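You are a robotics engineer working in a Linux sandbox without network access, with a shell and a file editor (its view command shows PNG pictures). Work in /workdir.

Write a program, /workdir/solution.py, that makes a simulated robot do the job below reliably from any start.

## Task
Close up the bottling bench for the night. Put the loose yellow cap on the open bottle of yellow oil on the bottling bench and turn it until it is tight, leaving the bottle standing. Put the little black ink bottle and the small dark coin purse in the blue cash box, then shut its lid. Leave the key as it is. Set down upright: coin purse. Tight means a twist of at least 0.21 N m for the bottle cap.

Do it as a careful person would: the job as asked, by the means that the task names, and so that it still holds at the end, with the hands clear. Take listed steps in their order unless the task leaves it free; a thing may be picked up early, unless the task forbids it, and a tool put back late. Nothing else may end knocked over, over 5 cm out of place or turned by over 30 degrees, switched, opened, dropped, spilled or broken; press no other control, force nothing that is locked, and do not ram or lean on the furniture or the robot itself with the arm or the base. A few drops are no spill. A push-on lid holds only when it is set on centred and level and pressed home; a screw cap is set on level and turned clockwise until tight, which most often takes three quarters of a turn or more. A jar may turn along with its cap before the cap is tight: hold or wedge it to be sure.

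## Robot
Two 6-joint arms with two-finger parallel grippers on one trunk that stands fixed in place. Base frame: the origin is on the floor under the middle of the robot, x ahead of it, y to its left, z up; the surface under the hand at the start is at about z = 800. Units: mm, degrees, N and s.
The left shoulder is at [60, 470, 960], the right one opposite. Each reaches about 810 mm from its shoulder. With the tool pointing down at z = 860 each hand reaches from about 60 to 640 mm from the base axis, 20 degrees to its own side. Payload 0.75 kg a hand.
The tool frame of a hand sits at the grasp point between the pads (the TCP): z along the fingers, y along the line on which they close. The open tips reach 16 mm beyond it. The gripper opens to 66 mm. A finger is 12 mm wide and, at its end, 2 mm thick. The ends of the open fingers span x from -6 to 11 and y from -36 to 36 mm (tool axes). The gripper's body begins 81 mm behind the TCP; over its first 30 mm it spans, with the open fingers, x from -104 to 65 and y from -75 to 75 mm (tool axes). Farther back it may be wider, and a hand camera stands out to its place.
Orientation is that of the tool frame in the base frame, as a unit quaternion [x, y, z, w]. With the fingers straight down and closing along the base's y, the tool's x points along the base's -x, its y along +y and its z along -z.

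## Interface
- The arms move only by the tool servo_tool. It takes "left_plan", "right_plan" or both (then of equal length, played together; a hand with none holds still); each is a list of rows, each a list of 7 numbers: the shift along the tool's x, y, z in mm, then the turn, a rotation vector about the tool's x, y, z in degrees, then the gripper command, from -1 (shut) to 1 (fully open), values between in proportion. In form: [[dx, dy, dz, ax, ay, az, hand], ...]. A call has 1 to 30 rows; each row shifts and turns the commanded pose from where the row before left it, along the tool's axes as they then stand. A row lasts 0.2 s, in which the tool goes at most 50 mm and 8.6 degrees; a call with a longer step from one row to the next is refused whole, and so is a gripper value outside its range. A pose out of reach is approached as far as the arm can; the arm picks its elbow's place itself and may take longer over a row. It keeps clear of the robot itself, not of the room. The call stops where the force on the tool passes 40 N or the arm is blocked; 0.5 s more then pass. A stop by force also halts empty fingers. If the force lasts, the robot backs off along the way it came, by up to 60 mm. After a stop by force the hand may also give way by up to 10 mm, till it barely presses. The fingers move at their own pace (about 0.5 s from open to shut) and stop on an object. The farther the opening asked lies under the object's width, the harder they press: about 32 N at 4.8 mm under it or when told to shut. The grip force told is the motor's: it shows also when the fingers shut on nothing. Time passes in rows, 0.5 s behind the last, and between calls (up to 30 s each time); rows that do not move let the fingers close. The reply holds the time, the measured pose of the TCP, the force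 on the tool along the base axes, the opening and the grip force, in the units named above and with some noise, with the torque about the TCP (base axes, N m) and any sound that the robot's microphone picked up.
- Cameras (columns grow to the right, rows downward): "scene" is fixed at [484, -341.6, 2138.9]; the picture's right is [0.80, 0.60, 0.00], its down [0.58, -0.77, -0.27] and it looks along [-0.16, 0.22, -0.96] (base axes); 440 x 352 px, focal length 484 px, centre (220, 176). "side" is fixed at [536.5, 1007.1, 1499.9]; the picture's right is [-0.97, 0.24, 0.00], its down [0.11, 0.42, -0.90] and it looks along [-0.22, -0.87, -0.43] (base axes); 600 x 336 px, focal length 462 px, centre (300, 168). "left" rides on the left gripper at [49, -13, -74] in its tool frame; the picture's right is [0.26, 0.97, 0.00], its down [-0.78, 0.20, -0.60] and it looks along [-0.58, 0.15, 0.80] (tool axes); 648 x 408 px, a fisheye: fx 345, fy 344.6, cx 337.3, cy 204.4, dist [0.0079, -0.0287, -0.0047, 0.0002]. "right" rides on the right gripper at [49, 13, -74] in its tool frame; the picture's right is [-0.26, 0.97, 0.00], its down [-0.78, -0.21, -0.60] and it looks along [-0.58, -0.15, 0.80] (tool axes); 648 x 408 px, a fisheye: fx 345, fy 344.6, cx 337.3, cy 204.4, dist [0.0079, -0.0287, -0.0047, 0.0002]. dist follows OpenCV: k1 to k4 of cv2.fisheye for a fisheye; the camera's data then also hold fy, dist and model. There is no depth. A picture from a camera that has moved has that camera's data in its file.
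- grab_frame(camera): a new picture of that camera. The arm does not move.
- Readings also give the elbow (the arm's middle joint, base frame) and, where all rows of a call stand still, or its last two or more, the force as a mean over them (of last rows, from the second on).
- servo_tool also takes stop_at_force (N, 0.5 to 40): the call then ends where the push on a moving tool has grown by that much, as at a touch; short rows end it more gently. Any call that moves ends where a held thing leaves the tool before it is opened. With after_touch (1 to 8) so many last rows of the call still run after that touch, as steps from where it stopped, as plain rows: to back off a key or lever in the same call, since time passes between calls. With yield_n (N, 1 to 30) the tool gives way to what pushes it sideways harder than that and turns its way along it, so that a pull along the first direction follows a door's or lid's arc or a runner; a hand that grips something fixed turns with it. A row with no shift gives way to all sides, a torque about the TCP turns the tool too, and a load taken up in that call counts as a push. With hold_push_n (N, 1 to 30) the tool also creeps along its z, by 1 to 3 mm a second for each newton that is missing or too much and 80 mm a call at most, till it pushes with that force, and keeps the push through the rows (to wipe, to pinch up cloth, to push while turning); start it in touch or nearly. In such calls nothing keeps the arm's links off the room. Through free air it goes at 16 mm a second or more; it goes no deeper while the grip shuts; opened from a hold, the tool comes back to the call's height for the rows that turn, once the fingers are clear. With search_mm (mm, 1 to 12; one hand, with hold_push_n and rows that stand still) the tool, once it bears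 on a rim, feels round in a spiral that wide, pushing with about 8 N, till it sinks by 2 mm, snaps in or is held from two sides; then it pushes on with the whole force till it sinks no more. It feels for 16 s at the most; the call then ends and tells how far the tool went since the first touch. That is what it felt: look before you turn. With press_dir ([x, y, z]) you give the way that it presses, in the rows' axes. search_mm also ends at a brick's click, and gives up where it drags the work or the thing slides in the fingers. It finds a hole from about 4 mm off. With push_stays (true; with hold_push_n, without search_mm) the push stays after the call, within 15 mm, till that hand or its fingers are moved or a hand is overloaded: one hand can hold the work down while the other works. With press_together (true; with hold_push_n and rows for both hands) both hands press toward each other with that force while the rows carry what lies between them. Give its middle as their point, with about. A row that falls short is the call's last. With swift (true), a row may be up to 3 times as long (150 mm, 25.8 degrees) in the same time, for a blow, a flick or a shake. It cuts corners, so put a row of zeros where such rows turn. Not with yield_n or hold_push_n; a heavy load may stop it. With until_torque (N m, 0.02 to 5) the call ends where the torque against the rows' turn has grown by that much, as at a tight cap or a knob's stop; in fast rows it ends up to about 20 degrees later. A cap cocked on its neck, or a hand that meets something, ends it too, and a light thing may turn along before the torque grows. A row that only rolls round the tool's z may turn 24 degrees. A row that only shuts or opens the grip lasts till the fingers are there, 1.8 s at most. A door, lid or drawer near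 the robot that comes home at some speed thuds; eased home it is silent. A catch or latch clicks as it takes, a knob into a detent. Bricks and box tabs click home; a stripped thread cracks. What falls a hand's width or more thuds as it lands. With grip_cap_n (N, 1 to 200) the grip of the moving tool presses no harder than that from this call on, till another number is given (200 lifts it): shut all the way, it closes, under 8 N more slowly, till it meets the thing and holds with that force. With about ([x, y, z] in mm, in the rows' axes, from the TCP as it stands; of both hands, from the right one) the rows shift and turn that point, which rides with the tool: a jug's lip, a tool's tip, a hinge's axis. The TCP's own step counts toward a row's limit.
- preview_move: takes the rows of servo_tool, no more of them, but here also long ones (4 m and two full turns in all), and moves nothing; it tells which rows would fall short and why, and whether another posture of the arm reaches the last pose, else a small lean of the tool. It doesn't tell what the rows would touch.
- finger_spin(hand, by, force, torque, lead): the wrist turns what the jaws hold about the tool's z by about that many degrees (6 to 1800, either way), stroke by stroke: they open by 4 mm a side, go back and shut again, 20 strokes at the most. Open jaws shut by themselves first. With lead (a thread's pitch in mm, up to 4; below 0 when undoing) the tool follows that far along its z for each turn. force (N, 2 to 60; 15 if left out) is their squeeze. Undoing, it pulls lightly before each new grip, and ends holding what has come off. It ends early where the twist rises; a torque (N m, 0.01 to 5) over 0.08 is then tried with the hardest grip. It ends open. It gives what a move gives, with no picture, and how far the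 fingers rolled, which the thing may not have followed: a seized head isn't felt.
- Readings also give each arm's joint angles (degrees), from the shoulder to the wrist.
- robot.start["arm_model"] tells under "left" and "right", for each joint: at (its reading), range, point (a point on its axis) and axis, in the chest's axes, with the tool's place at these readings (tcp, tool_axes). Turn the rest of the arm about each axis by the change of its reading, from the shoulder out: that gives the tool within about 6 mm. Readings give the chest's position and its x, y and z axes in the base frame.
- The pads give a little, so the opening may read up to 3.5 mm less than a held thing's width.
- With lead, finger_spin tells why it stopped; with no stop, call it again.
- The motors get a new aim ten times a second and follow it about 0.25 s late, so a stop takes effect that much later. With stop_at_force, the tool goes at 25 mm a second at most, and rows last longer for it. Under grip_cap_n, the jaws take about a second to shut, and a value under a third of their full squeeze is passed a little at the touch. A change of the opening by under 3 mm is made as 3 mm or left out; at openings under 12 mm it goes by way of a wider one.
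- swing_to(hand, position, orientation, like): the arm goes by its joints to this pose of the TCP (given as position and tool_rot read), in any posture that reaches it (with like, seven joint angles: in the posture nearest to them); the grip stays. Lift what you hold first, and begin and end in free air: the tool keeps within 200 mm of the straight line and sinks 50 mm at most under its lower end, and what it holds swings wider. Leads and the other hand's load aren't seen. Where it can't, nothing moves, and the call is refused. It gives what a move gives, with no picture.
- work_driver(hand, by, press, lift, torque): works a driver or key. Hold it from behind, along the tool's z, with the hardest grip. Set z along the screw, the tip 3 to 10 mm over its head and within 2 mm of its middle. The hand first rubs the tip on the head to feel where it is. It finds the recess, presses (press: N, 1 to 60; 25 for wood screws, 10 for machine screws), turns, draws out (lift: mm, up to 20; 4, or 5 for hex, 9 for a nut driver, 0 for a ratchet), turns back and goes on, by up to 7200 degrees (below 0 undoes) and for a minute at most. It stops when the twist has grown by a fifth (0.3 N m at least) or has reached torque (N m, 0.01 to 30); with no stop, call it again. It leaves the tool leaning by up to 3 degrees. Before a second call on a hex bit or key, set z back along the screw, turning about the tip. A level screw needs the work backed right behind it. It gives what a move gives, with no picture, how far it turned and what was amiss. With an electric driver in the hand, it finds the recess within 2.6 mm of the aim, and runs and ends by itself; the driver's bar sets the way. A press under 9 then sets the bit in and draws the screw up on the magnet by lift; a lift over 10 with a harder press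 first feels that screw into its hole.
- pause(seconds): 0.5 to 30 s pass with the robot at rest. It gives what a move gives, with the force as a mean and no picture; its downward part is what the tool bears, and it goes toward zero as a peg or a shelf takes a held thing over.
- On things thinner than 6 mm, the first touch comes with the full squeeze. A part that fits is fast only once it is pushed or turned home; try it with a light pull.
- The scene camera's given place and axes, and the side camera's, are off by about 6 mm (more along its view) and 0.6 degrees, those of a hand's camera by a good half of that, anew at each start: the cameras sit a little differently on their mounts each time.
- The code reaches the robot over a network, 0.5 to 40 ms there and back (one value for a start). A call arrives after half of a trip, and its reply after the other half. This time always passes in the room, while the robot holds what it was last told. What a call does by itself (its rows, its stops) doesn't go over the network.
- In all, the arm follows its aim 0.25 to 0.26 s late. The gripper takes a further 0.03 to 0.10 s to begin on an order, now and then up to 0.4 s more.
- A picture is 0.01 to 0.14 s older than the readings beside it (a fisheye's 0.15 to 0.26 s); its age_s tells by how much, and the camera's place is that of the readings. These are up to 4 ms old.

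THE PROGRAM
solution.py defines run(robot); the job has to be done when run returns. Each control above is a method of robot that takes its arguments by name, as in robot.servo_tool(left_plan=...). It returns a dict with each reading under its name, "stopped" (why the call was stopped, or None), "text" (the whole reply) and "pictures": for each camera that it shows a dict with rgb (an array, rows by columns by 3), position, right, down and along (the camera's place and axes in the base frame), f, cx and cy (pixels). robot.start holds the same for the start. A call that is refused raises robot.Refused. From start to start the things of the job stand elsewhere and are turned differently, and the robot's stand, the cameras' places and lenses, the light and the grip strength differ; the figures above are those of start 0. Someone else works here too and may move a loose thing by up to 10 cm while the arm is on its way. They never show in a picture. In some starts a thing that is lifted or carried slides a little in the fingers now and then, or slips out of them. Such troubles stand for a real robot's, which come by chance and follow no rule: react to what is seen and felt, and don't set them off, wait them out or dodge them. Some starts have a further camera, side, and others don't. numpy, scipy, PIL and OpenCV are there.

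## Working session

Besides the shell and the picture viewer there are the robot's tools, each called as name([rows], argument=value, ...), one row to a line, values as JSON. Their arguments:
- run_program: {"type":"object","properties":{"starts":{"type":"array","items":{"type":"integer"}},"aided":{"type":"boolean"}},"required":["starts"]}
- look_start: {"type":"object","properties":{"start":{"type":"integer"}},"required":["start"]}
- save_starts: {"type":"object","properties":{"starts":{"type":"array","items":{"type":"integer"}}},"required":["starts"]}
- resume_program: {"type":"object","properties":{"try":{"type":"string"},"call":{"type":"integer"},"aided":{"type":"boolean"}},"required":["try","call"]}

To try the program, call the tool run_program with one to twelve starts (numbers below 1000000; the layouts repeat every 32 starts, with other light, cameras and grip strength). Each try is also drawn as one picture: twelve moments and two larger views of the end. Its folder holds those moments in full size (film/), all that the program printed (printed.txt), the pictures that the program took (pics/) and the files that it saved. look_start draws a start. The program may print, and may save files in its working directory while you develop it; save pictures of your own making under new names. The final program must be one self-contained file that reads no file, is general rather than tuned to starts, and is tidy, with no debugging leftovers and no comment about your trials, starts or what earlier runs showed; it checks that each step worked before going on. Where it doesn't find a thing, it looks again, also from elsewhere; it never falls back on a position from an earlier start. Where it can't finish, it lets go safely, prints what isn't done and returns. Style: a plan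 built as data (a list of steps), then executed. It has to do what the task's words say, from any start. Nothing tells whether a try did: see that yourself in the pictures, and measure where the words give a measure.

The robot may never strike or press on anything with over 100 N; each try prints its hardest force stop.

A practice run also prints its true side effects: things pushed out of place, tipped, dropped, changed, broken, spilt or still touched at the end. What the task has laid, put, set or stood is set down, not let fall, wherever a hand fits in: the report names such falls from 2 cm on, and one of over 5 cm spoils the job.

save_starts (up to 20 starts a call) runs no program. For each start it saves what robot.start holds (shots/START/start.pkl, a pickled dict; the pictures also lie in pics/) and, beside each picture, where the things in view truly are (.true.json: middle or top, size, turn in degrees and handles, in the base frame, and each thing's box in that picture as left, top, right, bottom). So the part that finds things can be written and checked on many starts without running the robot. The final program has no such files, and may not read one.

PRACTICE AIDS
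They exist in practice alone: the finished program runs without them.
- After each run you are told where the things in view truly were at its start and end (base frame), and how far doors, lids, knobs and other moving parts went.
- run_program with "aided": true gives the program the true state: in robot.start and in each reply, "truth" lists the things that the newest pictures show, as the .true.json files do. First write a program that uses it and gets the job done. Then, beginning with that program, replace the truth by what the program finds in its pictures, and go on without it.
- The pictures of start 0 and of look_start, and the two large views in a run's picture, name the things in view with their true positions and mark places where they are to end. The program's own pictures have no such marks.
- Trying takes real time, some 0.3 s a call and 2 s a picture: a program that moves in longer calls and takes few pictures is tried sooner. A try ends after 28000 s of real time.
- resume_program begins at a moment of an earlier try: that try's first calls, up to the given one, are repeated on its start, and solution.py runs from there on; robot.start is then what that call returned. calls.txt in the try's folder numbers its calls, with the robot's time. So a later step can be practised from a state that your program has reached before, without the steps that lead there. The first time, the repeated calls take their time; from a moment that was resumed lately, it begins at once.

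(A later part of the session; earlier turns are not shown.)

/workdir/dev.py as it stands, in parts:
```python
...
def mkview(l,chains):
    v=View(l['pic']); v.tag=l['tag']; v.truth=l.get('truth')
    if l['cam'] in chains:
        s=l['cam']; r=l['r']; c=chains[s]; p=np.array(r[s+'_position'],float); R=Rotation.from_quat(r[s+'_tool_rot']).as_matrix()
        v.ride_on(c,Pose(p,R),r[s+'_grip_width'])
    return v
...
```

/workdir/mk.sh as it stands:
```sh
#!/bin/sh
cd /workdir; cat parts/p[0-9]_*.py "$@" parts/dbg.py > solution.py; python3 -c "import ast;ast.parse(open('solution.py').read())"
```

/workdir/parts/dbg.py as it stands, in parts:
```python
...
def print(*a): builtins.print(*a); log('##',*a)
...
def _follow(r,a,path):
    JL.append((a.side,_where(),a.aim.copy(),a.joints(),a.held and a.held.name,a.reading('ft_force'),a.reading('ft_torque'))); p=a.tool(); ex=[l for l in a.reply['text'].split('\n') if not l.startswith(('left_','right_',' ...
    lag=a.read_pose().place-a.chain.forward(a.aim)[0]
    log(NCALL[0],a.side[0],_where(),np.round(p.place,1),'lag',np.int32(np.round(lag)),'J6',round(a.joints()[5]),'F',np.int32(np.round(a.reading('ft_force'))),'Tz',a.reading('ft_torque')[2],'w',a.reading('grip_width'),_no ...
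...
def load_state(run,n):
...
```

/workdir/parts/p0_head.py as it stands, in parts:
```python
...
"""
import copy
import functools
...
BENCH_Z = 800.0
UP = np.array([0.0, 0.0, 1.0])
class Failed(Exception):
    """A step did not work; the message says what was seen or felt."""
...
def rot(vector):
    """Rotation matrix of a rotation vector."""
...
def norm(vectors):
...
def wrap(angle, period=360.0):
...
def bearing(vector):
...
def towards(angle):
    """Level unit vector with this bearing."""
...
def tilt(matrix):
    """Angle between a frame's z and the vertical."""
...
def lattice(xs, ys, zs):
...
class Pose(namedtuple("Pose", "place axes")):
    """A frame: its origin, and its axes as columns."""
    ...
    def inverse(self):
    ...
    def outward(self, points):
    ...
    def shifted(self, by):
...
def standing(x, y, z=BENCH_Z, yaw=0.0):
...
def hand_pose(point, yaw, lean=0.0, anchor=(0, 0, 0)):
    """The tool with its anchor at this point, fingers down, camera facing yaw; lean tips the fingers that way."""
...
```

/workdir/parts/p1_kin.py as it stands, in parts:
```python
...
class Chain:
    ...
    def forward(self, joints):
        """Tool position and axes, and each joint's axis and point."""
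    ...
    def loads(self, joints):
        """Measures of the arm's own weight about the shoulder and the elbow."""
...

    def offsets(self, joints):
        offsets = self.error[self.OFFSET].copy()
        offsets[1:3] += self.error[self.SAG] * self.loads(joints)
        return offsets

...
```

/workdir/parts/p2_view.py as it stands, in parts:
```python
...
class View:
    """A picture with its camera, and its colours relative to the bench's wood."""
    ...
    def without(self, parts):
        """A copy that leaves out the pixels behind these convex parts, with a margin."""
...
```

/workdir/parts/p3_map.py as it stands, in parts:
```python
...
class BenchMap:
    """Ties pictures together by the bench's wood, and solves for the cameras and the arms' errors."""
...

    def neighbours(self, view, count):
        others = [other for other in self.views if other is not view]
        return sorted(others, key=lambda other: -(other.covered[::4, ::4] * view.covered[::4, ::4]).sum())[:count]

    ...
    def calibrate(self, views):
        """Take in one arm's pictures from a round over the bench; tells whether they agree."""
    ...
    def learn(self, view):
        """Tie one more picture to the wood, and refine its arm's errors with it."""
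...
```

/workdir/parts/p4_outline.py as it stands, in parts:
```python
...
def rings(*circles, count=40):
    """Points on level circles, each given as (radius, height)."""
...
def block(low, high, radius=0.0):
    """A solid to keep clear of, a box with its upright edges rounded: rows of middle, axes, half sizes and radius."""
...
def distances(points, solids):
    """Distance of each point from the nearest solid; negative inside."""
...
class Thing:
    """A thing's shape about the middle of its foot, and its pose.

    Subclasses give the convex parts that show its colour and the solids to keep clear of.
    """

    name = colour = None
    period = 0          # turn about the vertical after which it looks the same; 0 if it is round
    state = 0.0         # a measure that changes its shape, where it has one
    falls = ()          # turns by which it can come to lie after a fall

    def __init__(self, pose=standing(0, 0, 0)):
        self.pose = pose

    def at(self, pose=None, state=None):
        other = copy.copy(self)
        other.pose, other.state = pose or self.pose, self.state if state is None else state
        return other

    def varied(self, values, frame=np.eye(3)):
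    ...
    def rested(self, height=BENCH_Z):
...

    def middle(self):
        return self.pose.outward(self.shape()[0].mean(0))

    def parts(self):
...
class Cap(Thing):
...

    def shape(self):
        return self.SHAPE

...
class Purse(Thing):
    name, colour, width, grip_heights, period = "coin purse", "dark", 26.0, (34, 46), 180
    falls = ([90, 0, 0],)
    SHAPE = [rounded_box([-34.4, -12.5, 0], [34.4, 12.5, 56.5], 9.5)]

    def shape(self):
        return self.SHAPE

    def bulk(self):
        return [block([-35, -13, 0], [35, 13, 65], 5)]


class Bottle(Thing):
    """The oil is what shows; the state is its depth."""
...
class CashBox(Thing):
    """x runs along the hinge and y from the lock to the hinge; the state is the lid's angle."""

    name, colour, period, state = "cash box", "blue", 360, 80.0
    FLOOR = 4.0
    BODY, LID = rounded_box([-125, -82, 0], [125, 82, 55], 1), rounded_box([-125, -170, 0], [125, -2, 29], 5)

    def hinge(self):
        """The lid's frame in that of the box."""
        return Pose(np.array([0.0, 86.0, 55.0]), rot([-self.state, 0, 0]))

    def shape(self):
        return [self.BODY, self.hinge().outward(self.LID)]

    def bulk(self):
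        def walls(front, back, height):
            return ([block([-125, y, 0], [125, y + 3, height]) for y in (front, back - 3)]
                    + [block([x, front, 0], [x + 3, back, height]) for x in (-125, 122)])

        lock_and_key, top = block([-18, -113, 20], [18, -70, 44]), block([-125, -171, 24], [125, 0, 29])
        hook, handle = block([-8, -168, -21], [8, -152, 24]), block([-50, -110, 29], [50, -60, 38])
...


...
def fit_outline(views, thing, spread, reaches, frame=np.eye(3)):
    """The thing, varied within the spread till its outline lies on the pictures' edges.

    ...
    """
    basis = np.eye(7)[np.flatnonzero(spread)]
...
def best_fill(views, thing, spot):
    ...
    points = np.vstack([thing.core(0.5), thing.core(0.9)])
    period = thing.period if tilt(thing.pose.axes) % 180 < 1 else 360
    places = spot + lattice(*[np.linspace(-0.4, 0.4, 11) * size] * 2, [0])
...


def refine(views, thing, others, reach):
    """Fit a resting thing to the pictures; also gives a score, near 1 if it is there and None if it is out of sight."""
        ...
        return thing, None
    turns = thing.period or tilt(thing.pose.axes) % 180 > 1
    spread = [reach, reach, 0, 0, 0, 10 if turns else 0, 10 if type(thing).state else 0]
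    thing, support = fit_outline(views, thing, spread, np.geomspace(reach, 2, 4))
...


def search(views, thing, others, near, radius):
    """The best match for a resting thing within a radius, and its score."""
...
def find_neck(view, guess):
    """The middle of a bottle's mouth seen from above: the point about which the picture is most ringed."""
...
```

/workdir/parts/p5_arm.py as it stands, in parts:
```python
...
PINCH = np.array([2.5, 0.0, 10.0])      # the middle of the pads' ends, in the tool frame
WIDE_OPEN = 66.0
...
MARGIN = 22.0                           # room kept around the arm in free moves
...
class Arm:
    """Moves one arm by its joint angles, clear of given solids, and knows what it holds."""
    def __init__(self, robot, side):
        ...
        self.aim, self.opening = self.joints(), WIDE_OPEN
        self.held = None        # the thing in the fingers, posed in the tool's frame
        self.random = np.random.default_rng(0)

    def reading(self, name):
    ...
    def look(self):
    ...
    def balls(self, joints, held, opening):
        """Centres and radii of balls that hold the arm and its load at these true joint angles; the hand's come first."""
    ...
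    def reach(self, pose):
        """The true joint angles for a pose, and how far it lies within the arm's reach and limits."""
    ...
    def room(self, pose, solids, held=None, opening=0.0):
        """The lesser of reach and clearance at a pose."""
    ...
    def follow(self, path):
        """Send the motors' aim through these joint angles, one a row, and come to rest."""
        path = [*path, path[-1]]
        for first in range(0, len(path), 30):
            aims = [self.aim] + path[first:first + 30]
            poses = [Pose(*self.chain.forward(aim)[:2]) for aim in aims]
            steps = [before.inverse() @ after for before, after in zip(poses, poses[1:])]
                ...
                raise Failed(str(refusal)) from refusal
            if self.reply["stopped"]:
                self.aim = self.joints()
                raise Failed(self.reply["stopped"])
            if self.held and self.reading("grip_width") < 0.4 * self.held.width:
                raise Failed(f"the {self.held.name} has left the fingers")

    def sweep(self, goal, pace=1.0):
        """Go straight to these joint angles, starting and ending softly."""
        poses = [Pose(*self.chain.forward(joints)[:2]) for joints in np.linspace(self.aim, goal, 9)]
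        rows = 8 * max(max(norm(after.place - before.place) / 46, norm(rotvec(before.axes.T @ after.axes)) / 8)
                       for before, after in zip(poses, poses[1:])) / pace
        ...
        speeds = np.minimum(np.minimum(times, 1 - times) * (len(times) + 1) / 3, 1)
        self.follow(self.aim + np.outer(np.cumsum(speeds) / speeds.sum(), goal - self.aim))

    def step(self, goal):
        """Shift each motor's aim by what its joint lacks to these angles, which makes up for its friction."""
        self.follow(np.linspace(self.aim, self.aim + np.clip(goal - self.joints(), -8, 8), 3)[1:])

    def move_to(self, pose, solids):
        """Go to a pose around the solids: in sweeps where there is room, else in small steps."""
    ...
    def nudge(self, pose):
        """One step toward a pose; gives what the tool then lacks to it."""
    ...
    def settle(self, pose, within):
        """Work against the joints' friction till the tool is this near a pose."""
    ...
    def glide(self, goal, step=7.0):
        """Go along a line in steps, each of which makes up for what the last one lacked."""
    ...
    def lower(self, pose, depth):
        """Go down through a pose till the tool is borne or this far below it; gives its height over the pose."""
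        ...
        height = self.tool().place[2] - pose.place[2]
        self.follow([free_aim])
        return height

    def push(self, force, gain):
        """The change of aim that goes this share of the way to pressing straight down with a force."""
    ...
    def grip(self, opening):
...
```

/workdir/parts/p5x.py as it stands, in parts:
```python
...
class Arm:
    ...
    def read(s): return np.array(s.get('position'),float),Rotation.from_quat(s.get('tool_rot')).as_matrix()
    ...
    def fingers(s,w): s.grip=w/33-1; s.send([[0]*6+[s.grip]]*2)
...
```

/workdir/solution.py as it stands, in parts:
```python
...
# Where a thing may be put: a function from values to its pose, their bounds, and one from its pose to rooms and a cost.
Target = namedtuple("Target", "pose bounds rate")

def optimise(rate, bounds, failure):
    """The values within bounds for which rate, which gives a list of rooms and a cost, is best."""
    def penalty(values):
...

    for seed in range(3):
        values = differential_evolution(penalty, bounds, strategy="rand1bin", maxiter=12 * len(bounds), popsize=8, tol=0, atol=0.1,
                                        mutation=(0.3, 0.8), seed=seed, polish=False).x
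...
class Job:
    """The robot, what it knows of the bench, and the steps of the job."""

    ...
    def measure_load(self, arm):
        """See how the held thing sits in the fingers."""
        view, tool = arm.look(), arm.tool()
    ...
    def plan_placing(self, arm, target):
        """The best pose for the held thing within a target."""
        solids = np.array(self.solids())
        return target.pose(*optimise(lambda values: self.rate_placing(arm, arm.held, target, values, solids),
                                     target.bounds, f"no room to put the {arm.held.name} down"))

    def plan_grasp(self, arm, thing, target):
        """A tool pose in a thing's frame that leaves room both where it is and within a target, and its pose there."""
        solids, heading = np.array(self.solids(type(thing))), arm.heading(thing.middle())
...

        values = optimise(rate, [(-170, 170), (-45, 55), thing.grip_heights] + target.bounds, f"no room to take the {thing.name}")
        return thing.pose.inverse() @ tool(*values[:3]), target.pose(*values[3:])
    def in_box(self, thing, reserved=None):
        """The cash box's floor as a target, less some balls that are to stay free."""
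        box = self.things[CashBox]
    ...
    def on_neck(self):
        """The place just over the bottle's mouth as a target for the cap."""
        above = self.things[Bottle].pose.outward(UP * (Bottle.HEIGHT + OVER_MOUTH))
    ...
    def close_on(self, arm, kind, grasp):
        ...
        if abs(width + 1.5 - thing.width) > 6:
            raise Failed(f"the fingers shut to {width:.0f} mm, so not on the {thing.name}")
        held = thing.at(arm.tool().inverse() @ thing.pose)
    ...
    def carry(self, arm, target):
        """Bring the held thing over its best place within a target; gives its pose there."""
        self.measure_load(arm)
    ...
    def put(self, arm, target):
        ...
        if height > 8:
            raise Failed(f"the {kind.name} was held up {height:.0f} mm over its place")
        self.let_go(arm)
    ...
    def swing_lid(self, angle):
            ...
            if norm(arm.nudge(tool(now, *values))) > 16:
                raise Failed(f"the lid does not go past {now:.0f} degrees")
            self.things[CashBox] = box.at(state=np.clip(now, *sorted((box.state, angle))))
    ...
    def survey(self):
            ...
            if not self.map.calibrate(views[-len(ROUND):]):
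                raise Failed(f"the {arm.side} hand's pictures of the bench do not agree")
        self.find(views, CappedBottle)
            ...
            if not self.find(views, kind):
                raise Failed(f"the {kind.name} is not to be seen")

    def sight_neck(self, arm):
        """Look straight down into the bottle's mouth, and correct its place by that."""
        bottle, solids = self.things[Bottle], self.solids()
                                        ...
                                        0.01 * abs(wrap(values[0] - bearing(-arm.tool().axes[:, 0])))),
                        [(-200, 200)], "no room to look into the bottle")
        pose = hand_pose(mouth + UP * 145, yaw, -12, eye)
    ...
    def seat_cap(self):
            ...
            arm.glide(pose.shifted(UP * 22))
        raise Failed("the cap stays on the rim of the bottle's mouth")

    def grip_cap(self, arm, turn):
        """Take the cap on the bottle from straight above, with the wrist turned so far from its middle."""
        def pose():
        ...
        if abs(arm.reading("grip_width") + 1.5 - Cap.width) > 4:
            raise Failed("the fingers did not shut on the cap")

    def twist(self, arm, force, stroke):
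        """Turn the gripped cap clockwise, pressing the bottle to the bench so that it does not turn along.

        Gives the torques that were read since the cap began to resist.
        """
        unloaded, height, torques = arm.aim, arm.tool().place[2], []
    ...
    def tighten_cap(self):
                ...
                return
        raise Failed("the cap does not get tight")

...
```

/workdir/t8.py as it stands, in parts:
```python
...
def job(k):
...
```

View /workdir/v/a.png

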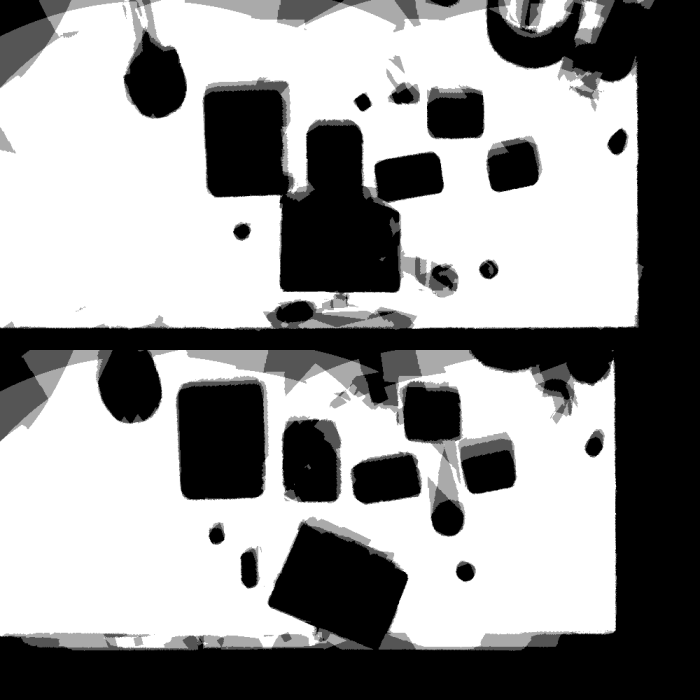

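```bash
cd /workdir; cp -r parts old/parts_020; python3 - <<'E'
def sub(p,*pairs):
    s=open(p).read()
    for a,b in pairs:
        assert s.count(a)==1,(p,a,s.count(a)); s=s.replace(a,b)
    open(p,'w').write(s)
sub('parts/p1_kin.py',('''    def offsets(self, joints):''','''    def softness(self, joints):
        """How far each motor's aim has to lead its joint to bear the arm's weight, and to overcome its friction."""
        load = self.loads(joints)[0]
        return np.array([0, 0.64 * (1 - load), -0.1, 0, 0, 0]), np.array([0.15, 0.65 + 0.26 * load, 0.3, 0.05, 0.17, 0.12])

    def offsets(self, joints):'''))
sub('parts/p3_map.py',('''    def neighbours(self, view, count):''','''    def bare_wood(self, vacated):
        """A function that tells how far a place lies within bare wood; the spot around one point counts as bare."""
        bare = (sum(view.covered for view in self.views) >= 3) | (norm(self.grid[..., :2] - vacated[:2]) < 45)
        depths = cv2.distanceTransform(np.pad(np.uint8(bare)[1:-1, 1:-1], 1), cv2.DIST_L2, 5) * self.CELL
        return lambda place: depths[tuple(np.int32((place - self.grid[0, 0])[:2] / self.CELL))]

    def neighbours(self, view, count):'''))
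sub('parts/p4_outline.py',
('''    falls = ()          # turns by which it can come to lie after a fall
''','''    falls = ()          # turns by which it can come to lie after a fall
    grip_span = 0.0     # how far along its x from the middle it may be gripped
'''),
('''grip_heights, period = "coin purse", "dark", 26.0, (34, 46), 180''','''grip_heights, grip_span, period = "coin purse", "dark", 26.0, (30, 46), 18, 180'''),
('''    def middle(self):''','''    def lies(self):
        """Whether it is on its side."""
        return abs(tilt(self.pose.axes) - 90) < 45

    def middle(self):'''),
("thing.period if tilt(thing.pose.axes) % 180 < 1 else 360","360 if thing.lies() else thing.period"),
('''    turns = thing.period or tilt(thing.pose.axes) % 180 > 1
    spread = [reach, reach, 0, 0, 0, 10 if turns else 0,''','''    spread = [reach, reach, 0, 0, 0, 10 if thing.period or thing.lies() else 0,'''),
('''    FLOOR = 4.0
''','''    FLOOR, WIDE_OPEN = 4.0, 105.0
'''),
('''    def shape(self):
        return [self.BODY,''','''    def holds(self, thing):
        return (abs(self.pose.inward(thing.middle())) < [122, 81, 55]).all()

    def shape(self):
        return [self.BODY,'''))
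sub('parts/p5_arm.py',
('''        self.held = None  ''','''        self.play = np.zeros(6)     # where each joint stands in its band of friction, from -1 to 1
        self.held = None      '''),
('''        path = [*path, path[-1]]
        for first in range(0, len(path), 30):
            aims = [self.aim] + path[first:first + 30]
''','''        path = [*path, path[-1]]
        for first in range(0, len(path), 30):
            aims, joints = [self.aim] + path[first:first + 30], self.joints()
'''),
('''            if self.reply["stopped"]:
''','''            moved = self.joints() - joints
            strained = self.play + (aims[-1] - aims[0] - moved) / self.chain.softness(joints)[1]
            self.play = np.where(abs(moved) > 0.15, np.sign(moved), np.clip(strained, -1, 1))
            if self.reply["stopped"]:
'''),
('''            if self.held and self.reading("grip_width") < 0.4 * self.held.width:
                raise Failed(f"the {self.held.name} has left the fingers")
''','''            if self.held and self.reading("grip_width") < 0.4 * self.held.width:
                lost, self.held = self.held, None
                raise Failed(f"the {lost.name} has left the fingers")
'''),
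('''        poses = [Pose(*self.chain.forward(joints)[:2]) for joints in np.linspace(self.aim, goal, 9)]
''','''        way = np.linspace(self.joints(), goal, 9)
        poses = [Pose(*self.chain.forward(joints)[:2]) for joints in way]
'''),
('''        self.follow(self.aim + np.outer(np.cumsum(speeds) / speeds.sum(), goal - self.aim))
''','''        sense = np.tanh((goal - way[0]) / 0.3)
        first, last = (joints + sag + sense * friction for joints in way[::8] for sag, friction in [self.chain.softness(joints)])
        self.follow([(self.aim + first) / 2, *(first + np.outer(np.cumsum(speeds) / speeds.sum(), last - first))])
'''),
('''        """Shift each motor's aim by what its joint lacks to these angles, which makes up for its friction."""
        self.follow(np.linspace(self.aim, self.aim + np.clip(goal - self.joints(), -8, 8), 3)[1:])
''','''        """Shift each motor's aim by what its joint lacks to these angles, and by most of its play if it turns back."""
        lack = np.clip(goal - self.joints(), -8, 8)
        slack = (np.sign(lack) - self.play) * self.chain.softness(goal)[1] * np.clip(abs(lack) - 0.1, 0, 0.8)
        self.ease_to(self.aim + slack + lack, self.aim + slack)

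    def ease_to(self, aim, first=None):
        """Bring the motors' aim a short way, through a first one if given."""
        first = self.aim if first is None else first
        self.follow(np.linspace(first, aim, 3 + int(abs(aim - first) @ [1, 1, 0.7, 0.5, 0.5, 0.5] / 4))[1:])
'''),
("        self.follow([free_aim])\n","        self.ease_to(free_aim)\n"),
)
E
cat > parts/p6_job.py <<'E'
# ---------------------------------------------------------------- the job

HOVER = 45.0            # how far over a grasp the hand begins and ends
OVER_MOUTH = 14.0       # how far over the bottle the cap begins to be lowered slowly
SPARE_OPENING = 14.0    # how much wider than a thing the fingers are opened
LEAST_ROOM = 5.0        # clearance under which a grasp is not tried
FOUND = 0.38            # score from which a search counts as a find
# Where the left hand looks over the bench from, as x, y, z and yaw; the right hand's round is the mirror image.
ROUND = [(270, 430, 1150, 0), (350, 300, 1110, 40), (470, 320, 1110, 0), (420, 400, 1110, -70), (350, 300, 1110, -70),
         (330, 220, 1130, -10), (260, 160, 1130, 15), (255, 290, 1140, -35)]
PARK = (250, 500, 1160, 0)

# Where a thing may be put: a function from values to its pose, their bounds, and one from its pose to rooms and a cost.
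Target = namedtuple("Target", "pose bounds rate")


def optimise(rate, bounds, failure):
    """The values within bounds for which rate, which gives a list of rooms and a cost, is best."""
    def penalty(values):
        rooms, cost = rate(values)
        return (np.maximum(MARGIN - np.array(rooms), 0) ** 2).sum() / 15 + cost

    for seed in range(3):
        values = differential_evolution(penalty, bounds, strategy="rand1bin", maxiter=12 * len(bounds), popsize=8, tol=0, atol=0.1,
                                        mutation=(0.3, 0.8), seed=seed, polish=False).x
        if min(rate(values)[0]) >= LEAST_ROOM:
            return values
    raise Failed(failure)


class Things(dict):
    """The things whose places are known, by kind."""

    def __missing__(self, kind):
        raise Failed(f"the {kind.name} is not to be seen")


class Job:
    """The robot, what it knows of the bench, and the steps of the job."""

    def __init__(self, robot):
        self.robot, self.arms = robot, [Arm(robot, "right"), Arm(robot, "left")]
        self.map, self.things, self.bottle_home = None, Things(), None

    # ---- looking

    def holder(self, kind):
        return next((arm for arm in self.arms if type(arm.held) is kind), None)

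    def arm_for(self, kind):
        return self.holder(kind) or min(self.arms, key=lambda arm: norm(self.things[kind].middle() - arm.chain.shoulder))

    def others(self, *kinds):
        return [thing for kind, thing in self.things.items() if kind not in kinds and not self.holder(kind)]

    def solids(self, *without):
        platform = block([-300, -900, 0], [195, 900, BENCH_Z + 45])
        return [platform] + [solid for thing in self.others(*without) for solid in thing.solids()]

    def visit(self, arm, x, y, z, yaw):
        side = np.sign(arm.chain.shoulder[1])
        arm.move_to(hand_pose(np.array([x, side * y, z]), side * yaw), self.solids())

    def park(self, but=None):
        for arm in self.arms:
            if arm is not but and norm(abs(arm.tool().place) - PARK[:3]) > 40:
                self.visit(arm, *PARK)

    def scene(self):
        self.park()
        view = View(self.robot.grab_frame(camera="scene")["pictures"]["scene"])
        if self.map:
            view.place, view.axes = self.map.scene.place, self.map.scene.axes
        return view

    def round(self, arm):
        """Pictures from a round over the bench, whose stops differ a little each time."""
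        views = []
        arm.grip(0 if arm.held else WIDE_OPEN)
        for stop in ROUND:
            self.visit(arm, *(stop + arm.random.uniform([-15, -5, 0, -15], [5, 15, 10, 15])))
            views.append(arm.look().without(arm.load().parts() if arm.held else []))
        self.park()
        return views

    def find(self, views, kind):
        """Look for a thing where it was, then over the whole bench, standing or fallen; forget it if it is nowhere."""
        known, box = self.things.pop(kind, None), self.things.get(CashBox)
        thing, score = refine(views, known, self.others(), 8) if known else (None, 0)
        for fall in ([0, 0, 0], *kind.falls):
            if (score or 0) < FOUND:
                thing, score = search(views, kind(Pose(np.zeros(3), rot(fall))).rested(), self.others(), np.array([450, 0]), 650)
        if score >= FOUND:
            self.things[kind] = thing.rested(BENCH_Z + box.FLOOR) if box and box.holds(thing) else thing
        elif known and box and box.holds(known) and box.state < 45:
            self.things[kind] = known

    def look_around(self):
        """Find all things anew, and calibrate the arms on the way if that is still to do."""
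        views = [self.scene()]
        bench = self.map or BenchMap(views[0], [arm.chain for arm in self.arms])
        for arm in self.arms:
            views += self.round(arm)
            if not self.map and not bench.calibrate(views[-len(ROUND):]):
                for each in self.arms:
                    each.chain.error[:] = 0
                raise Failed(f"the {arm.side} hand's pictures of the bench do not agree")
        self.map = bench
        for kind in (CashBox, Bottle, Cap, CappedBottle, Purse, Ink):
            if not self.holder(kind):
                self.find(views, kind)

    def confirm(self, view, kind):
        """A thing's place as a picture shows it, which has to be close to where it was."""
        known = self.things[kind]
        thing, score = refine([view], known, self.others(kind), 8)
        if not score or score < 0.15 or norm(thing.pose.place - known.pose.place) > 12:
            raise Failed(f"the {kind.name} is not seen where it should be")
        return thing

    def measure_load(self, arm):
        """See how the held thing sits in the fingers."""
        view, tool = arm.look(), arm.tool()
        thing, support = fit_outline([view], arm.load(), [4, 0.7, 4, 0.5, 6, 0.5, 0], (8, 5, 3, 1.5, 1), tool.axes)
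        if support > 0.45:
            arm.held = thing.at(tool.inverse() @ thing.pose)
        return view

    # ---- places and grasps

    def in_box(self, kind, reserved=None):
        """The cash box's floor as a target, less some balls that are to stay free."""
        box = self.things[CashBox]

        def rate(pose):
            return [] if reserved is None else [(distances(reserved[0], kind(pose).solids()) - reserved[1]).min()], 0.0

        return Target(lambda x, y, yaw: box.pose @ standing(x, y, box.FLOOR, yaw), [(-105, 105), (-65, 50), (-200, 200)], rate)

    def on_neck(self):
        """The place just over the bottle's mouth as a target for the cap."""
        above = self.things[Bottle].pose.outward(UP * (Bottle.HEIGHT + OVER_MOUTH))
        return Target(lambda yaw: standing(*above, yaw), [(-200, 200)], lambda pose: ([], 0.0))

    def on_bench(self, kind, near, more_rooms=lambda pose: []):
        """Bare wood near a point as a target."""
        bare = self.map.bare_wood(self.things[kind].pose.place)

        def rate(pose):
            return [bare(pose.place) - 20, *more_rooms(pose)], 0.1 * norm((pose.place - near)[:2])

        return Target(lambda x, y, yaw: standing(x, y, yaw=yaw), [(250, 650), (-600, 600), (-200, 200)], rate)

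    def aside(self, kind):
        """Free bench in easy reach as a target."""
        return self.on_bench(kind, self.arm_for(kind).chain.shoulder * [1, 0.85, 1] + [340, 0, 0])

    @staticmethod
    def rate_placing(arm, held, target, values, solids):
        goal = target.pose(*values)
        (rooms, cost), tool = target.rate(goal), goal @ held.pose.inverse()
        return rooms + [arm.room(tool.shifted(UP * lift), solids, held, held.width + SPARE_OPENING) for lift in (0, HOVER)], cost

    def plan_placing(self, arm, target):
        """The best pose for the held thing within a target."""
        solids = np.array(self.solids())
        return target.pose(*optimise(lambda values: self.rate_placing(arm, arm.held, target, values, solids),
                                     target.bounds, f"no room to put the {arm.held.name} down"))

    def plan_grasp(self, kind, target):
        """A tool pose in a thing's frame that leaves room both where it is and within a target, and its pose there."""
        arm, thing, solids = self.arm_for(kind), self.things[kind], np.array(self.solids(kind))
        heading, lies = arm.heading(thing.middle()), thing.lies()

        def tool(turn, lean, along, height):
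            yaw = bearing(thing.pose.axes[:, 2 * lies]) + 180 * (turn > 0) if thing.period or lies else heading + turn
            return hand_pose(thing.pose.outward([along, 0, height]), yaw, lean, PINCH)

        def rate(values):
            pose = tool(*values[:4])
            rooms, cost = self.rate_placing(arm, thing.at(pose.inverse() @ thing.pose), target, values[4:], solids)
            rooms += [arm.room(pose.shifted(UP * lift), solids, None, thing.width + SPARE_OPENING) for lift in (0, HOVER)]
            return rooms, cost + abs(values[1:4]) @ [0.1, 0.3, 0.1]

        bounds = [(-170, 170), (-45, 55), (-thing.grip_span, thing.grip_span), thing.grip_heights] + target.bounds
        values = optimise(rate, bounds, f"no room to take the {thing.name}")
        return thing.pose.inverse() @ tool(*values[:4]), target.pose(*values[4:])

    # ---- handling

    def pick(self, kind, target, lift=HOVER):
        """Take a thing in a way that suits a target, looking twice on the way down; gives the arm that holds it."""
        arm = self.arm_for(kind)
        if arm.held:
            return arm
        grasp = self.plan_grasp(kind, target)[0]
        self.park(but=arm)
        arm.grip(kind.width + SPARE_OPENING)
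        arm.move_to((self.things[kind].pose @ grasp).shifted(UP * HOVER), self.solids())
        view = arm.look()
        self.map.learn(view)
        pose = self.confirm(view, kind).pose @ grasp
        arm.settle(pose.shifted(UP * HOVER), 4)
        arm.glide(pose.shifted(UP * 6))
        arm.glide(pose, 3.5)
        thing = self.confirm(arm.look(), kind)
        arm.settle(thing.pose @ grasp, 1.2)
        arm.grip(0)
        width = arm.reading("grip_width")
        if abs(width + 1.5 - thing.width) > 6:
            raise Failed(f"the fingers shut to {width:.0f} mm, so not on the {thing.name}")
        held = thing.at(arm.tool().inverse() @ thing.pose)
        arm.held = held.at(held.pose.shifted([0, -held.pose.outward(grasp.outward(PINCH))[1], 0]))
        arm.glide(arm.tool().shifted(UP * lift))
        return arm

    def carry(self, arm, target):
        """Bring the held thing over its best place within a target; gives its pose there."""
        self.measure_load(arm)
        goal = self.plan_placing(arm, target)
        arm.move_to((goal @ arm.held.pose.inverse()).shifted(UP * HOVER), self.solids())
        return goal

    def let_go(self, arm):
        thing, arm.held = arm.load(), None
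        self.things[type(thing)] = thing
        above = arm.tool().shifted(UP * HOVER)
        arm.grip(thing.width + SPARE_OPENING)
        arm.glide(above, 5)

    def set_down(self, arm, goal):
        """Lower the held thing till it stands, let go, and see that it is there."""
        kind, pose = type(arm.held), goal @ arm.held.pose.inverse()
        arm.glide(pose.shifted(UP * 12))
        height = arm.lower(pose, 10)
        if height > 10:
            raise Failed(f"the {kind.name} was held up {height:.0f} mm over its place")
        self.let_go(arm)
        self.things[kind] = self.things[kind].at(goal)
        self.things[kind] = self.confirm(arm.look(), kind)

    def move(self, kind, target):
        arm = self.pick(kind, target)
        goal = self.carry(arm, target)
        self.measure_load(arm)
        self.set_down(arm, goal)

    def shift_bottle(self, near, more_rooms):
        """Take the bottle by its top, and bring it close over the bench to a place near a point."""
        start, solids = self.things[Bottle].pose.place, self.solids(Bottle)

        def rooms(pose):
            way = np.linspace(start, pose.place, 6)[2:] + lattice([0], [0], [10, 90, 170])[:, None]
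            return more_rooms(pose) + [distances(way.reshape(-1, 3), solids).min() - 30]

        target = self.on_bench(Bottle, near, rooms)
        arm = self.pick(Bottle, target, 14)
        self.set_down(arm, self.plan_placing(arm, target))

    def swing_lid(self, angle):
        """Take the lid's rim between the open fingers and ease it to an angle, so that it never falls freely."""
        box = self.things[CashBox]
        angles, low = np.linspace(box.state, angle, 4), min(box.state, angle)
        solids = [np.array(self.solids(CashBox) + box.at(state=now + 3).solids()) for now in angles]

        def fork(now, flip, along, *turns):
            """The tool in the lid's frame, with the rim on its lower finger's pad, 20 mm behind the tip."""
            inward, dip = (np.interp(now, [low, max(box.state, angle)], pair) for pair in (turns[:2], turns[2:]))
            side = 1 if flip > 0 else -1
            rim = np.array([np.clip(along, -125, 125), max(abs(along) - 125, 0) - 171, 0])
            axes = hand_pose(rim, inward, 90 - dip).axes @ rot(UP * 90 * side)
            return Pose(rim - axes @ [2, -side * WIDE_OPEN / 2, -4], axes)

        def tool(now, values):
            return box.pose @ box.at(state=now).hinge() @ fork(now, *values)

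        def rate(values):
            arm, rooms = self.arms[int(values[0])], []
            for now, each in zip(angles, solids):
                rooms.append(arm.room(tool(max(now, 12), values[1:]), each, None, WIDE_OPEN) + 8)
                tips = fork(now, *values[1:]).outward(lattice([2], [-33, 33], [16]))
                rooms += [2 * min(125 - abs(x), 171 + y) - 8 for x, y, z in tips if now > 55 or z < tips[:, 2].mean()]
            for end in (0, -1):
                pose = tool(angles[end], values[1:])
                rooms.append(arm.room(pose.shifted(-55 * pose.axes[:, 2]), solids[end], None, WIDE_OPEN))
            return rooms, 0.0

        choice, *values = optimise(rate, [(0, 1.99), (-1, 1), (-175, 175), (-20, 200), (-20, 200), (-20, 45), (-35, 35)],
                                   "no room to take the lid")
        arm, first = self.arms[int(choice)], tool(box.state - 4, values)
        self.park(but=arm)
        arm.grip(WIDE_OPEN)
        arm.move_to(first.shifted(-55 * first.axes[:, 2]), self.solids())
        arm.glide(first)
        for now in np.linspace(box.state - 4, angle, int(abs(box.state - angle) / 2.5) + 2)[1:]:
            if norm(arm.nudge(tool(now, values))) > 16:
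                raise Failed(f"the lid does not go past {now:.0f} degrees")
        return arm, tool(angle, values)

    def check_lid(self, angle):
        self.things[CashBox] = self.things[CashBox].at(state=angle)
        self.things[CashBox] = box = self.confirm(self.scene(), CashBox)
        if abs(box.state - angle) > 5:
            raise Failed(f"the lid stands at {box.state:.0f} degrees")

    def sight_neck(self, arm):
        """Look straight down into the bottle's mouth, and correct its place by that."""
        bottle, solids = self.things[Bottle], self.solids()
        mouth, eye = bottle.pose.outward(UP * (Bottle.HEIGHT - 4)), self.map.eye(arm.chain)
        yaw, = optimise(lambda values: ([arm.room(hand_pose(mouth + UP * 145, values[0], -12, eye), solids, arm.held) - 5],
                                        0.01 * abs(wrap(values[0] - bearing(-arm.tool().axes[:, 0])))),
                        [(-200, 200)], "no room to look into the bottle")
        pose = hand_pose(mouth + UP * 145, yaw, -12, eye)
        arm.move_to(pose, solids)
        arm.settle(pose, 2)
        found, score = find_neck(arm.look().without(arm.load().parts()), mouth)
        if score < 2:
            raise Failed("the bottle's mouth is not seen where it should be")
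        self.things[Bottle] = bottle.at(bottle.pose.shifted(found - mouth))

    def grip_cap(self, arm, turn):
        """Take the cap on the bottle from straight above, with the wrist turned so far from its middle."""
        def pose():
            cap = self.things[Cap]
            return hand_pose(cap.pose.outward(UP * 18), arm.heading(cap.pose.place) + turn)

        arm.grip(Cap.width + SPARE_OPENING)
        arm.move_to(pose().shifted(UP * 32), self.solids(Bottle))
        for height in (14, 0):
            cap, support = fit_outline([arm.look()], self.things[Cap], [6, 6, 4, 0, 0, 0, 0], (8, 4, 2, 1))
            if support < 0.6:
                raise Failed("the cap is not seen where it was set")
            self.things[Cap] = cap
            arm.glide(pose().shifted(UP * height), 4)
        arm.settle(pose(), 0.8)
        arm.grip(0)
        if abs(arm.reading("grip_width") + 1.5 - Cap.width) > 4:
            raise Failed("the fingers did not shut on the cap")

    def twist(self, arm, force, stroke):
        """Turn the gripped cap clockwise, pressing the bottle to the bench so that it does not turn along.

        Gives the torques that were read since the cap began to resist.
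        """
        unloaded, torques = arm.aim, []
        for share in (0.3, 0.6, 0.9):
            arm.ease_to(arm.aim + arm.push(share * 16, 0.6))
        while arm.aim[5] - unloaded[5] < stroke and arm.tool().place[2] > BENCH_Z + Bottle.HEIGHT + 3:
            step = arm.push(force if torques else 16, 0.4 if torques else 0.25) + np.eye(6)[5] * (3 if torques else 10)
            arm.follow([arm.aim + step / 2, arm.aim + step])
            torque = arm.reading("ft_torque")[2]
            torques = torques + [torque] if torque > 0.14 else []
            if len(torques) >= 12 or (len(torques) >= 4 and np.mean(torques[-4:]) > 0.33):
                break
        arm.ease_to(np.r_[unloaded[:5], arm.joints()[5]])
        return torques

    # ---- the steps

    def survey(self):
        if not self.map:
            self.look_around()
        for kind in (CashBox, Bottle, Cap, Purse, Ink):
            self.arm_for(kind)

    def fetch_bottle(self):
        """Bring the bottle nearer if the hand cannot stand upright over it."""
        arm, bottle = self.arm_for(Bottle), self.things[Bottle]

        def rooms(pose):
            over = hand_pose(pose.outward(UP * (Bottle.HEIGHT + 50)), arm.heading(pose.place))
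            return [arm.reach(over)[1] - 10, (norm(pose.place - self.things[Cap].pose.place) - 55) / 2]

        if rooms(bottle.pose)[0] < 0:
            self.bottle_home = self.bottle_home or bottle.pose
            self.shift_bottle(bottle.pose.place, rooms)

    def seat_cap(self):
        arm = self.pick(Cap, self.on_neck())
        self.sight_neck(arm)
        goal = self.carry(arm, self.on_neck())
        for offset in [np.zeros(3)] * 2 + list(rings((1.3, 0), count=5)):
            self.measure_load(arm)
            pose = goal.shifted(offset - UP * OVER_MOUTH) @ arm.held.pose.inverse()
            arm.glide(pose.shifted(UP * OVER_MOUTH))
            if arm.lower(pose, 12) < -4.5:
                return self.let_go(arm)
            arm.glide(pose.shifted(UP * 22))
        raise Failed("the cap stays on the rim of the bottle's mouth")

    def tighten_cap(self):
        arm = self.arm_for(Bottle)
        self.things[Cap] = Cap(standing(*self.things[Cap].pose.place))
        for _ in range(5):
            self.grip_cap(arm, 140)
            torques = self.twist(arm, 27, 280)
            above = arm.tool().shifted(UP * 32)
            arm.grip(Cap.width + SPARE_OPENING)
            arm.glide(above, 5)
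            if len(torques) >= 4 and np.mean(torques[-4:]) > 0.27:
                return
        raise Failed("the cap does not get tight")

    def return_bottle(self):
        if self.bottle_home and norm(self.things[Bottle].pose.place - self.bottle_home.place) > 30:
            self.things.pop(Cap, None)
            self.shift_bottle(self.bottle_home.place, lambda pose: [])

    def open_lid(self):
        """Lay the lid right back if it stands between the stowing arm and the box."""
        box = self.things[CashBox]
        opened = box.at(state=box.WIDE_OPEN).solids()

        def gap(kind):
            return distances(self.things[kind].pose.place + lattice([0], [0], [60, 140, 220]), opened).min()

        if box.state < 90 and box.pose.inward(self.arm_for(Ink).chain.shoulder)[1] > 0 and gap(Bottle) > 55:
            for kind in (Ink, Purse):
                if gap(kind) < 40:
                    self.move(kind, self.aside(kind))
            arm, pose = self.swing_lid(box.WIDE_OPEN - 4)
            arm.glide(pose.shifted(-55 * pose.axes[:, 2]))
            self.check_lid(box.WIDE_OPEN)

    def stow(self, kind, following=None):
        """Stand a thing in the box, leaving the hand room for the one that follows."""
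        reserved = None
        with contextlib.suppress(Failed):
            if following:
                grasp, goal = self.plan_grasp(following, self.in_box(following))
                arm = self.arm_for(following)
                reserved = arm.balls(arm.reach(goal @ grasp)[0], following(grasp.inverse()), following.width + SPARE_OPENING)
        self.move(kind, self.in_box(kind, reserved))

    def shut_lid(self):
        if self.things[CashBox].state > 15:
            arm, pose = self.swing_lid(8)
            tip = pose.outward(lattice([2], [-37, 37], [16]))[:, 2].min()
            pose = pose.shifted(UP * (BENCH_Z + 58 - tip))
            arm.glide(pose, 3)
            arm.glide(pose.shifted(-36 * towards(bearing(pose.axes[:, 2]))), 3)
            arm.glide(arm.tool().shifted(UP * HOVER))
        self.check_lid(0)
E
sed -i 's/^import copy$/import contextlib\nimport copy/' parts/p0_head.py
cat > t16.py <<'E'
from t8 import *
import dev
class Done(Exception): pass
_o=optimise
def opt(rate,b,f):
    dev.LEAST_ROOM=-99; v=_o(rate,b,f); print(np.int32(np.round(v)),np.int32(np.round(rate(v)[0])),end=' '); raise Done
dev.optimise=opt
for k in eval(sys.argv[1]):
    J=job(k); b=J.things[CashBox]; J.things.pop(Ink,0); J.things.pop(Purse,0)
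    for s,e in ([(76,101),(105,8)] if b.pose.inward(J.arms[1].chain.shoulder)[1]>0 else [(76,8)]):
        b.state=s; t0=time.process_time(); print(k,round(bearing(b.pose.axes[:,0])),s,e,end=' ')
        try: J.swing_lid(e)
        except Done: print('%.0fs'%(time.process_time()-t0),flush=True)
E
(python3 t16.py '0,14,7,4' > o1.txt &  python3 t16.py '11,19,22' > o2.txt; wait); cat o1.txt o2.txt
```

```text
0 -90 76 8 [  2   0 -89 102  62  39  16] [15 26 58 15 27 15 26  4 22 28 26] 19s
14 172 76 8 [  1  -1  97  74 124  38  15] [15 53 24 15 27 15 27  4 22 22 26] 18s
7 78 76 101 [  0   1 -29  89  90  29  28] [16 27 91 16 27 90 16 27 90 16 27 90 30 30] 25s
7 78 105 8 [  1   0 141 186 165  39  18] [14 45 29 15 37 28 14 25  4 21 25 26] 25s
4 -127 76 8 [ 0  0 81 90 91 33 27] [15 82 27 16 27 15 26  4 26 26 29] 16s
11 -172 76 8 [  1  -1  89  71 132  40   9] [14 37 22 15 27 15 27  4 21 22 25] 17s
19 -10 76 101 [  2   0 -45  90  90  29  29] [16 27 91 16 27 91 16 27 91 16 27 90 23 30] 15s
19 -10 105 8 [   1   -1 -139    2    4   33   26] [15 27 23 15 26 23 15 22  4 22 30 28] 19s
22 46 76 101 [  1   1 -67  89  90  29  29] [16 27 91 16 27 91 16 27 91 16 27 91 30 30] 17s
22 46 105 8 [  1   0 -98 105  60  39  17] [15 25 58 15 27 68 15 26  4 22 27 26] 20s
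```

```bash
cd /workdir; cat > ed.py <<'E'
def sub(p,*pairs):
    p='/workdir/parts/'+p; s=open(p).read()
    for a,b in pairs:
        assert s.count(a)==1,(p,a,s.count(a)); s=s.replace(a,b)
    open(p,'w').write(s)
E
python3 - <<'E'
from ed import sub
sub('p6_job.py',("np.linspace(box.state, angle, 4), min","np.linspace(box.state, max(angle, 11), 4), min"),("tool(max(now, 12), values[1:])","tool(now, values[1:])"))
E
cat > parts/exp8.py <<'E'
def run(robot):
    j=load_state('020_start0',160)
    for a in j.arms: a.play=np.zeros(6)
    j.shut_lid()
E
./mk.sh parts/exp8.py
```

```text
(no output)
```

resume_program(try="020_start0", call=160, aided=true)

```text
start 0: the program ran to its end; ended at 385 s after 63 calls; force stops 0; side effects: none; picture: runs/021_start0/film.png
truly, at the start (base frame, mm): oil bottle middle [343.0, -203.0, 912.0], turned -93.0 degrees; coin purse middle [278.0, 117.0, 832.0], turned -82.0 degrees; cash box top [410.0, 20.0, 804.0], turned -90.0 degrees; ink bottle middle [450.0, 230.0, 824.0], turned -90.0 degrees; cash box lid middle [497.0, 20.0, 945.0], turned to 76.0 degrees (shut 0.0, open 105.0); cash box key middle [321.0, 16.0, 830.0], turned to 90.0 degrees (shut 0.0, open 90.0); cash box middle [411.0, 20.0, 829.0], turned -90.0 degrees; lid middle [450.0, 230.0, 845.0], turned -90.0 degrees; bottle cap middle [370.0, -300.0, 807.0], turned -90.0 degrees; clear key middle [542.0, 66.0, 817.0], slid to -0.0 (shut 0.0, open 2.0); 0 key middle [542.0, 42.0, 817.0], slid to -0.0 (shut 0.0, open 2.0); equals key middle [542.0, 18.0, 817.0], slid to -0.0 (shut 0.0, open 2.0); plus key middle [542.0, -6.0, 817.0], slid to -0.0 (shut 0.0, open 2.0); kitchen scale tare button middle [551.0, 162.0, 819.0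], slid to -0.0 (shut 0.0, open 2.0); 1 key middle [565.0, 66.0, 817.0], slid to -0.0 (shut 0.0, open 2.0); 2 key middle [565.0, 42.0, 817.0], slid to -0.0 (shut 0.0, open 2.0)
truly, at the end (base frame, mm): oil bottle middle [343.0, -203.0, 912.0], turned -93.0 degrees; coin purse middle [392.0, -42.0, 836.0], turned -13.0 degrees; cash box top [411.0, 20.0, 804.0], turned -90.0 degrees; ink bottle middle [395.0, 66.0, 828.0], turned 12.0 degrees; cash box lid middle [410.0, 20.0, 877.0], turned to -0.0 degrees (shut 0.0, open 105.0); bottle cap middle [590.0, 420.0, 1020.0], turned 30.0 degrees; bottle cap middle [370.0, -300.0, 807.0], turned -90.0 degrees; empty bottle middle [590.0, 420.0, 912.0], turned 30.0 degrees
truly, parts that move: cash box lid turns from 0 (shut) to 105 (open) degrees: 76 at the start, -0 to 76 on the way, -0 at the end; cash box key turns from 0 (shut) to 90 (open) degrees: 90 at the start, 90 to 90 on the way, 90 at the end; clear key slides from 0 (shut) to 2 (open) mm: -0 at the start, -0 to -0 on the way, -0 at the end; 0 key slides from 0 (shut) to 2 (open) mm: -0 at the start, -0 to -0 on the way, -0 at the end; equals key slides from 0 (shut) to 2 (open) mm: -0 at the start, -0 to -0 on the way, -0 at the end; plus key slides from 0 (shut) to 2 (open) mm: -0 at the start, -0 to -0 on the way, -0 at the end; kitchen scale tare button slides from 0 (shut) to 2 (open) mm: -0 at the start, -0 to -0 on the way, -0 at the end; 1 key slides from 0 (shut) to 2 (open) mm: -0 at the start, -0 to -0 on the way, -0 at the end
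```

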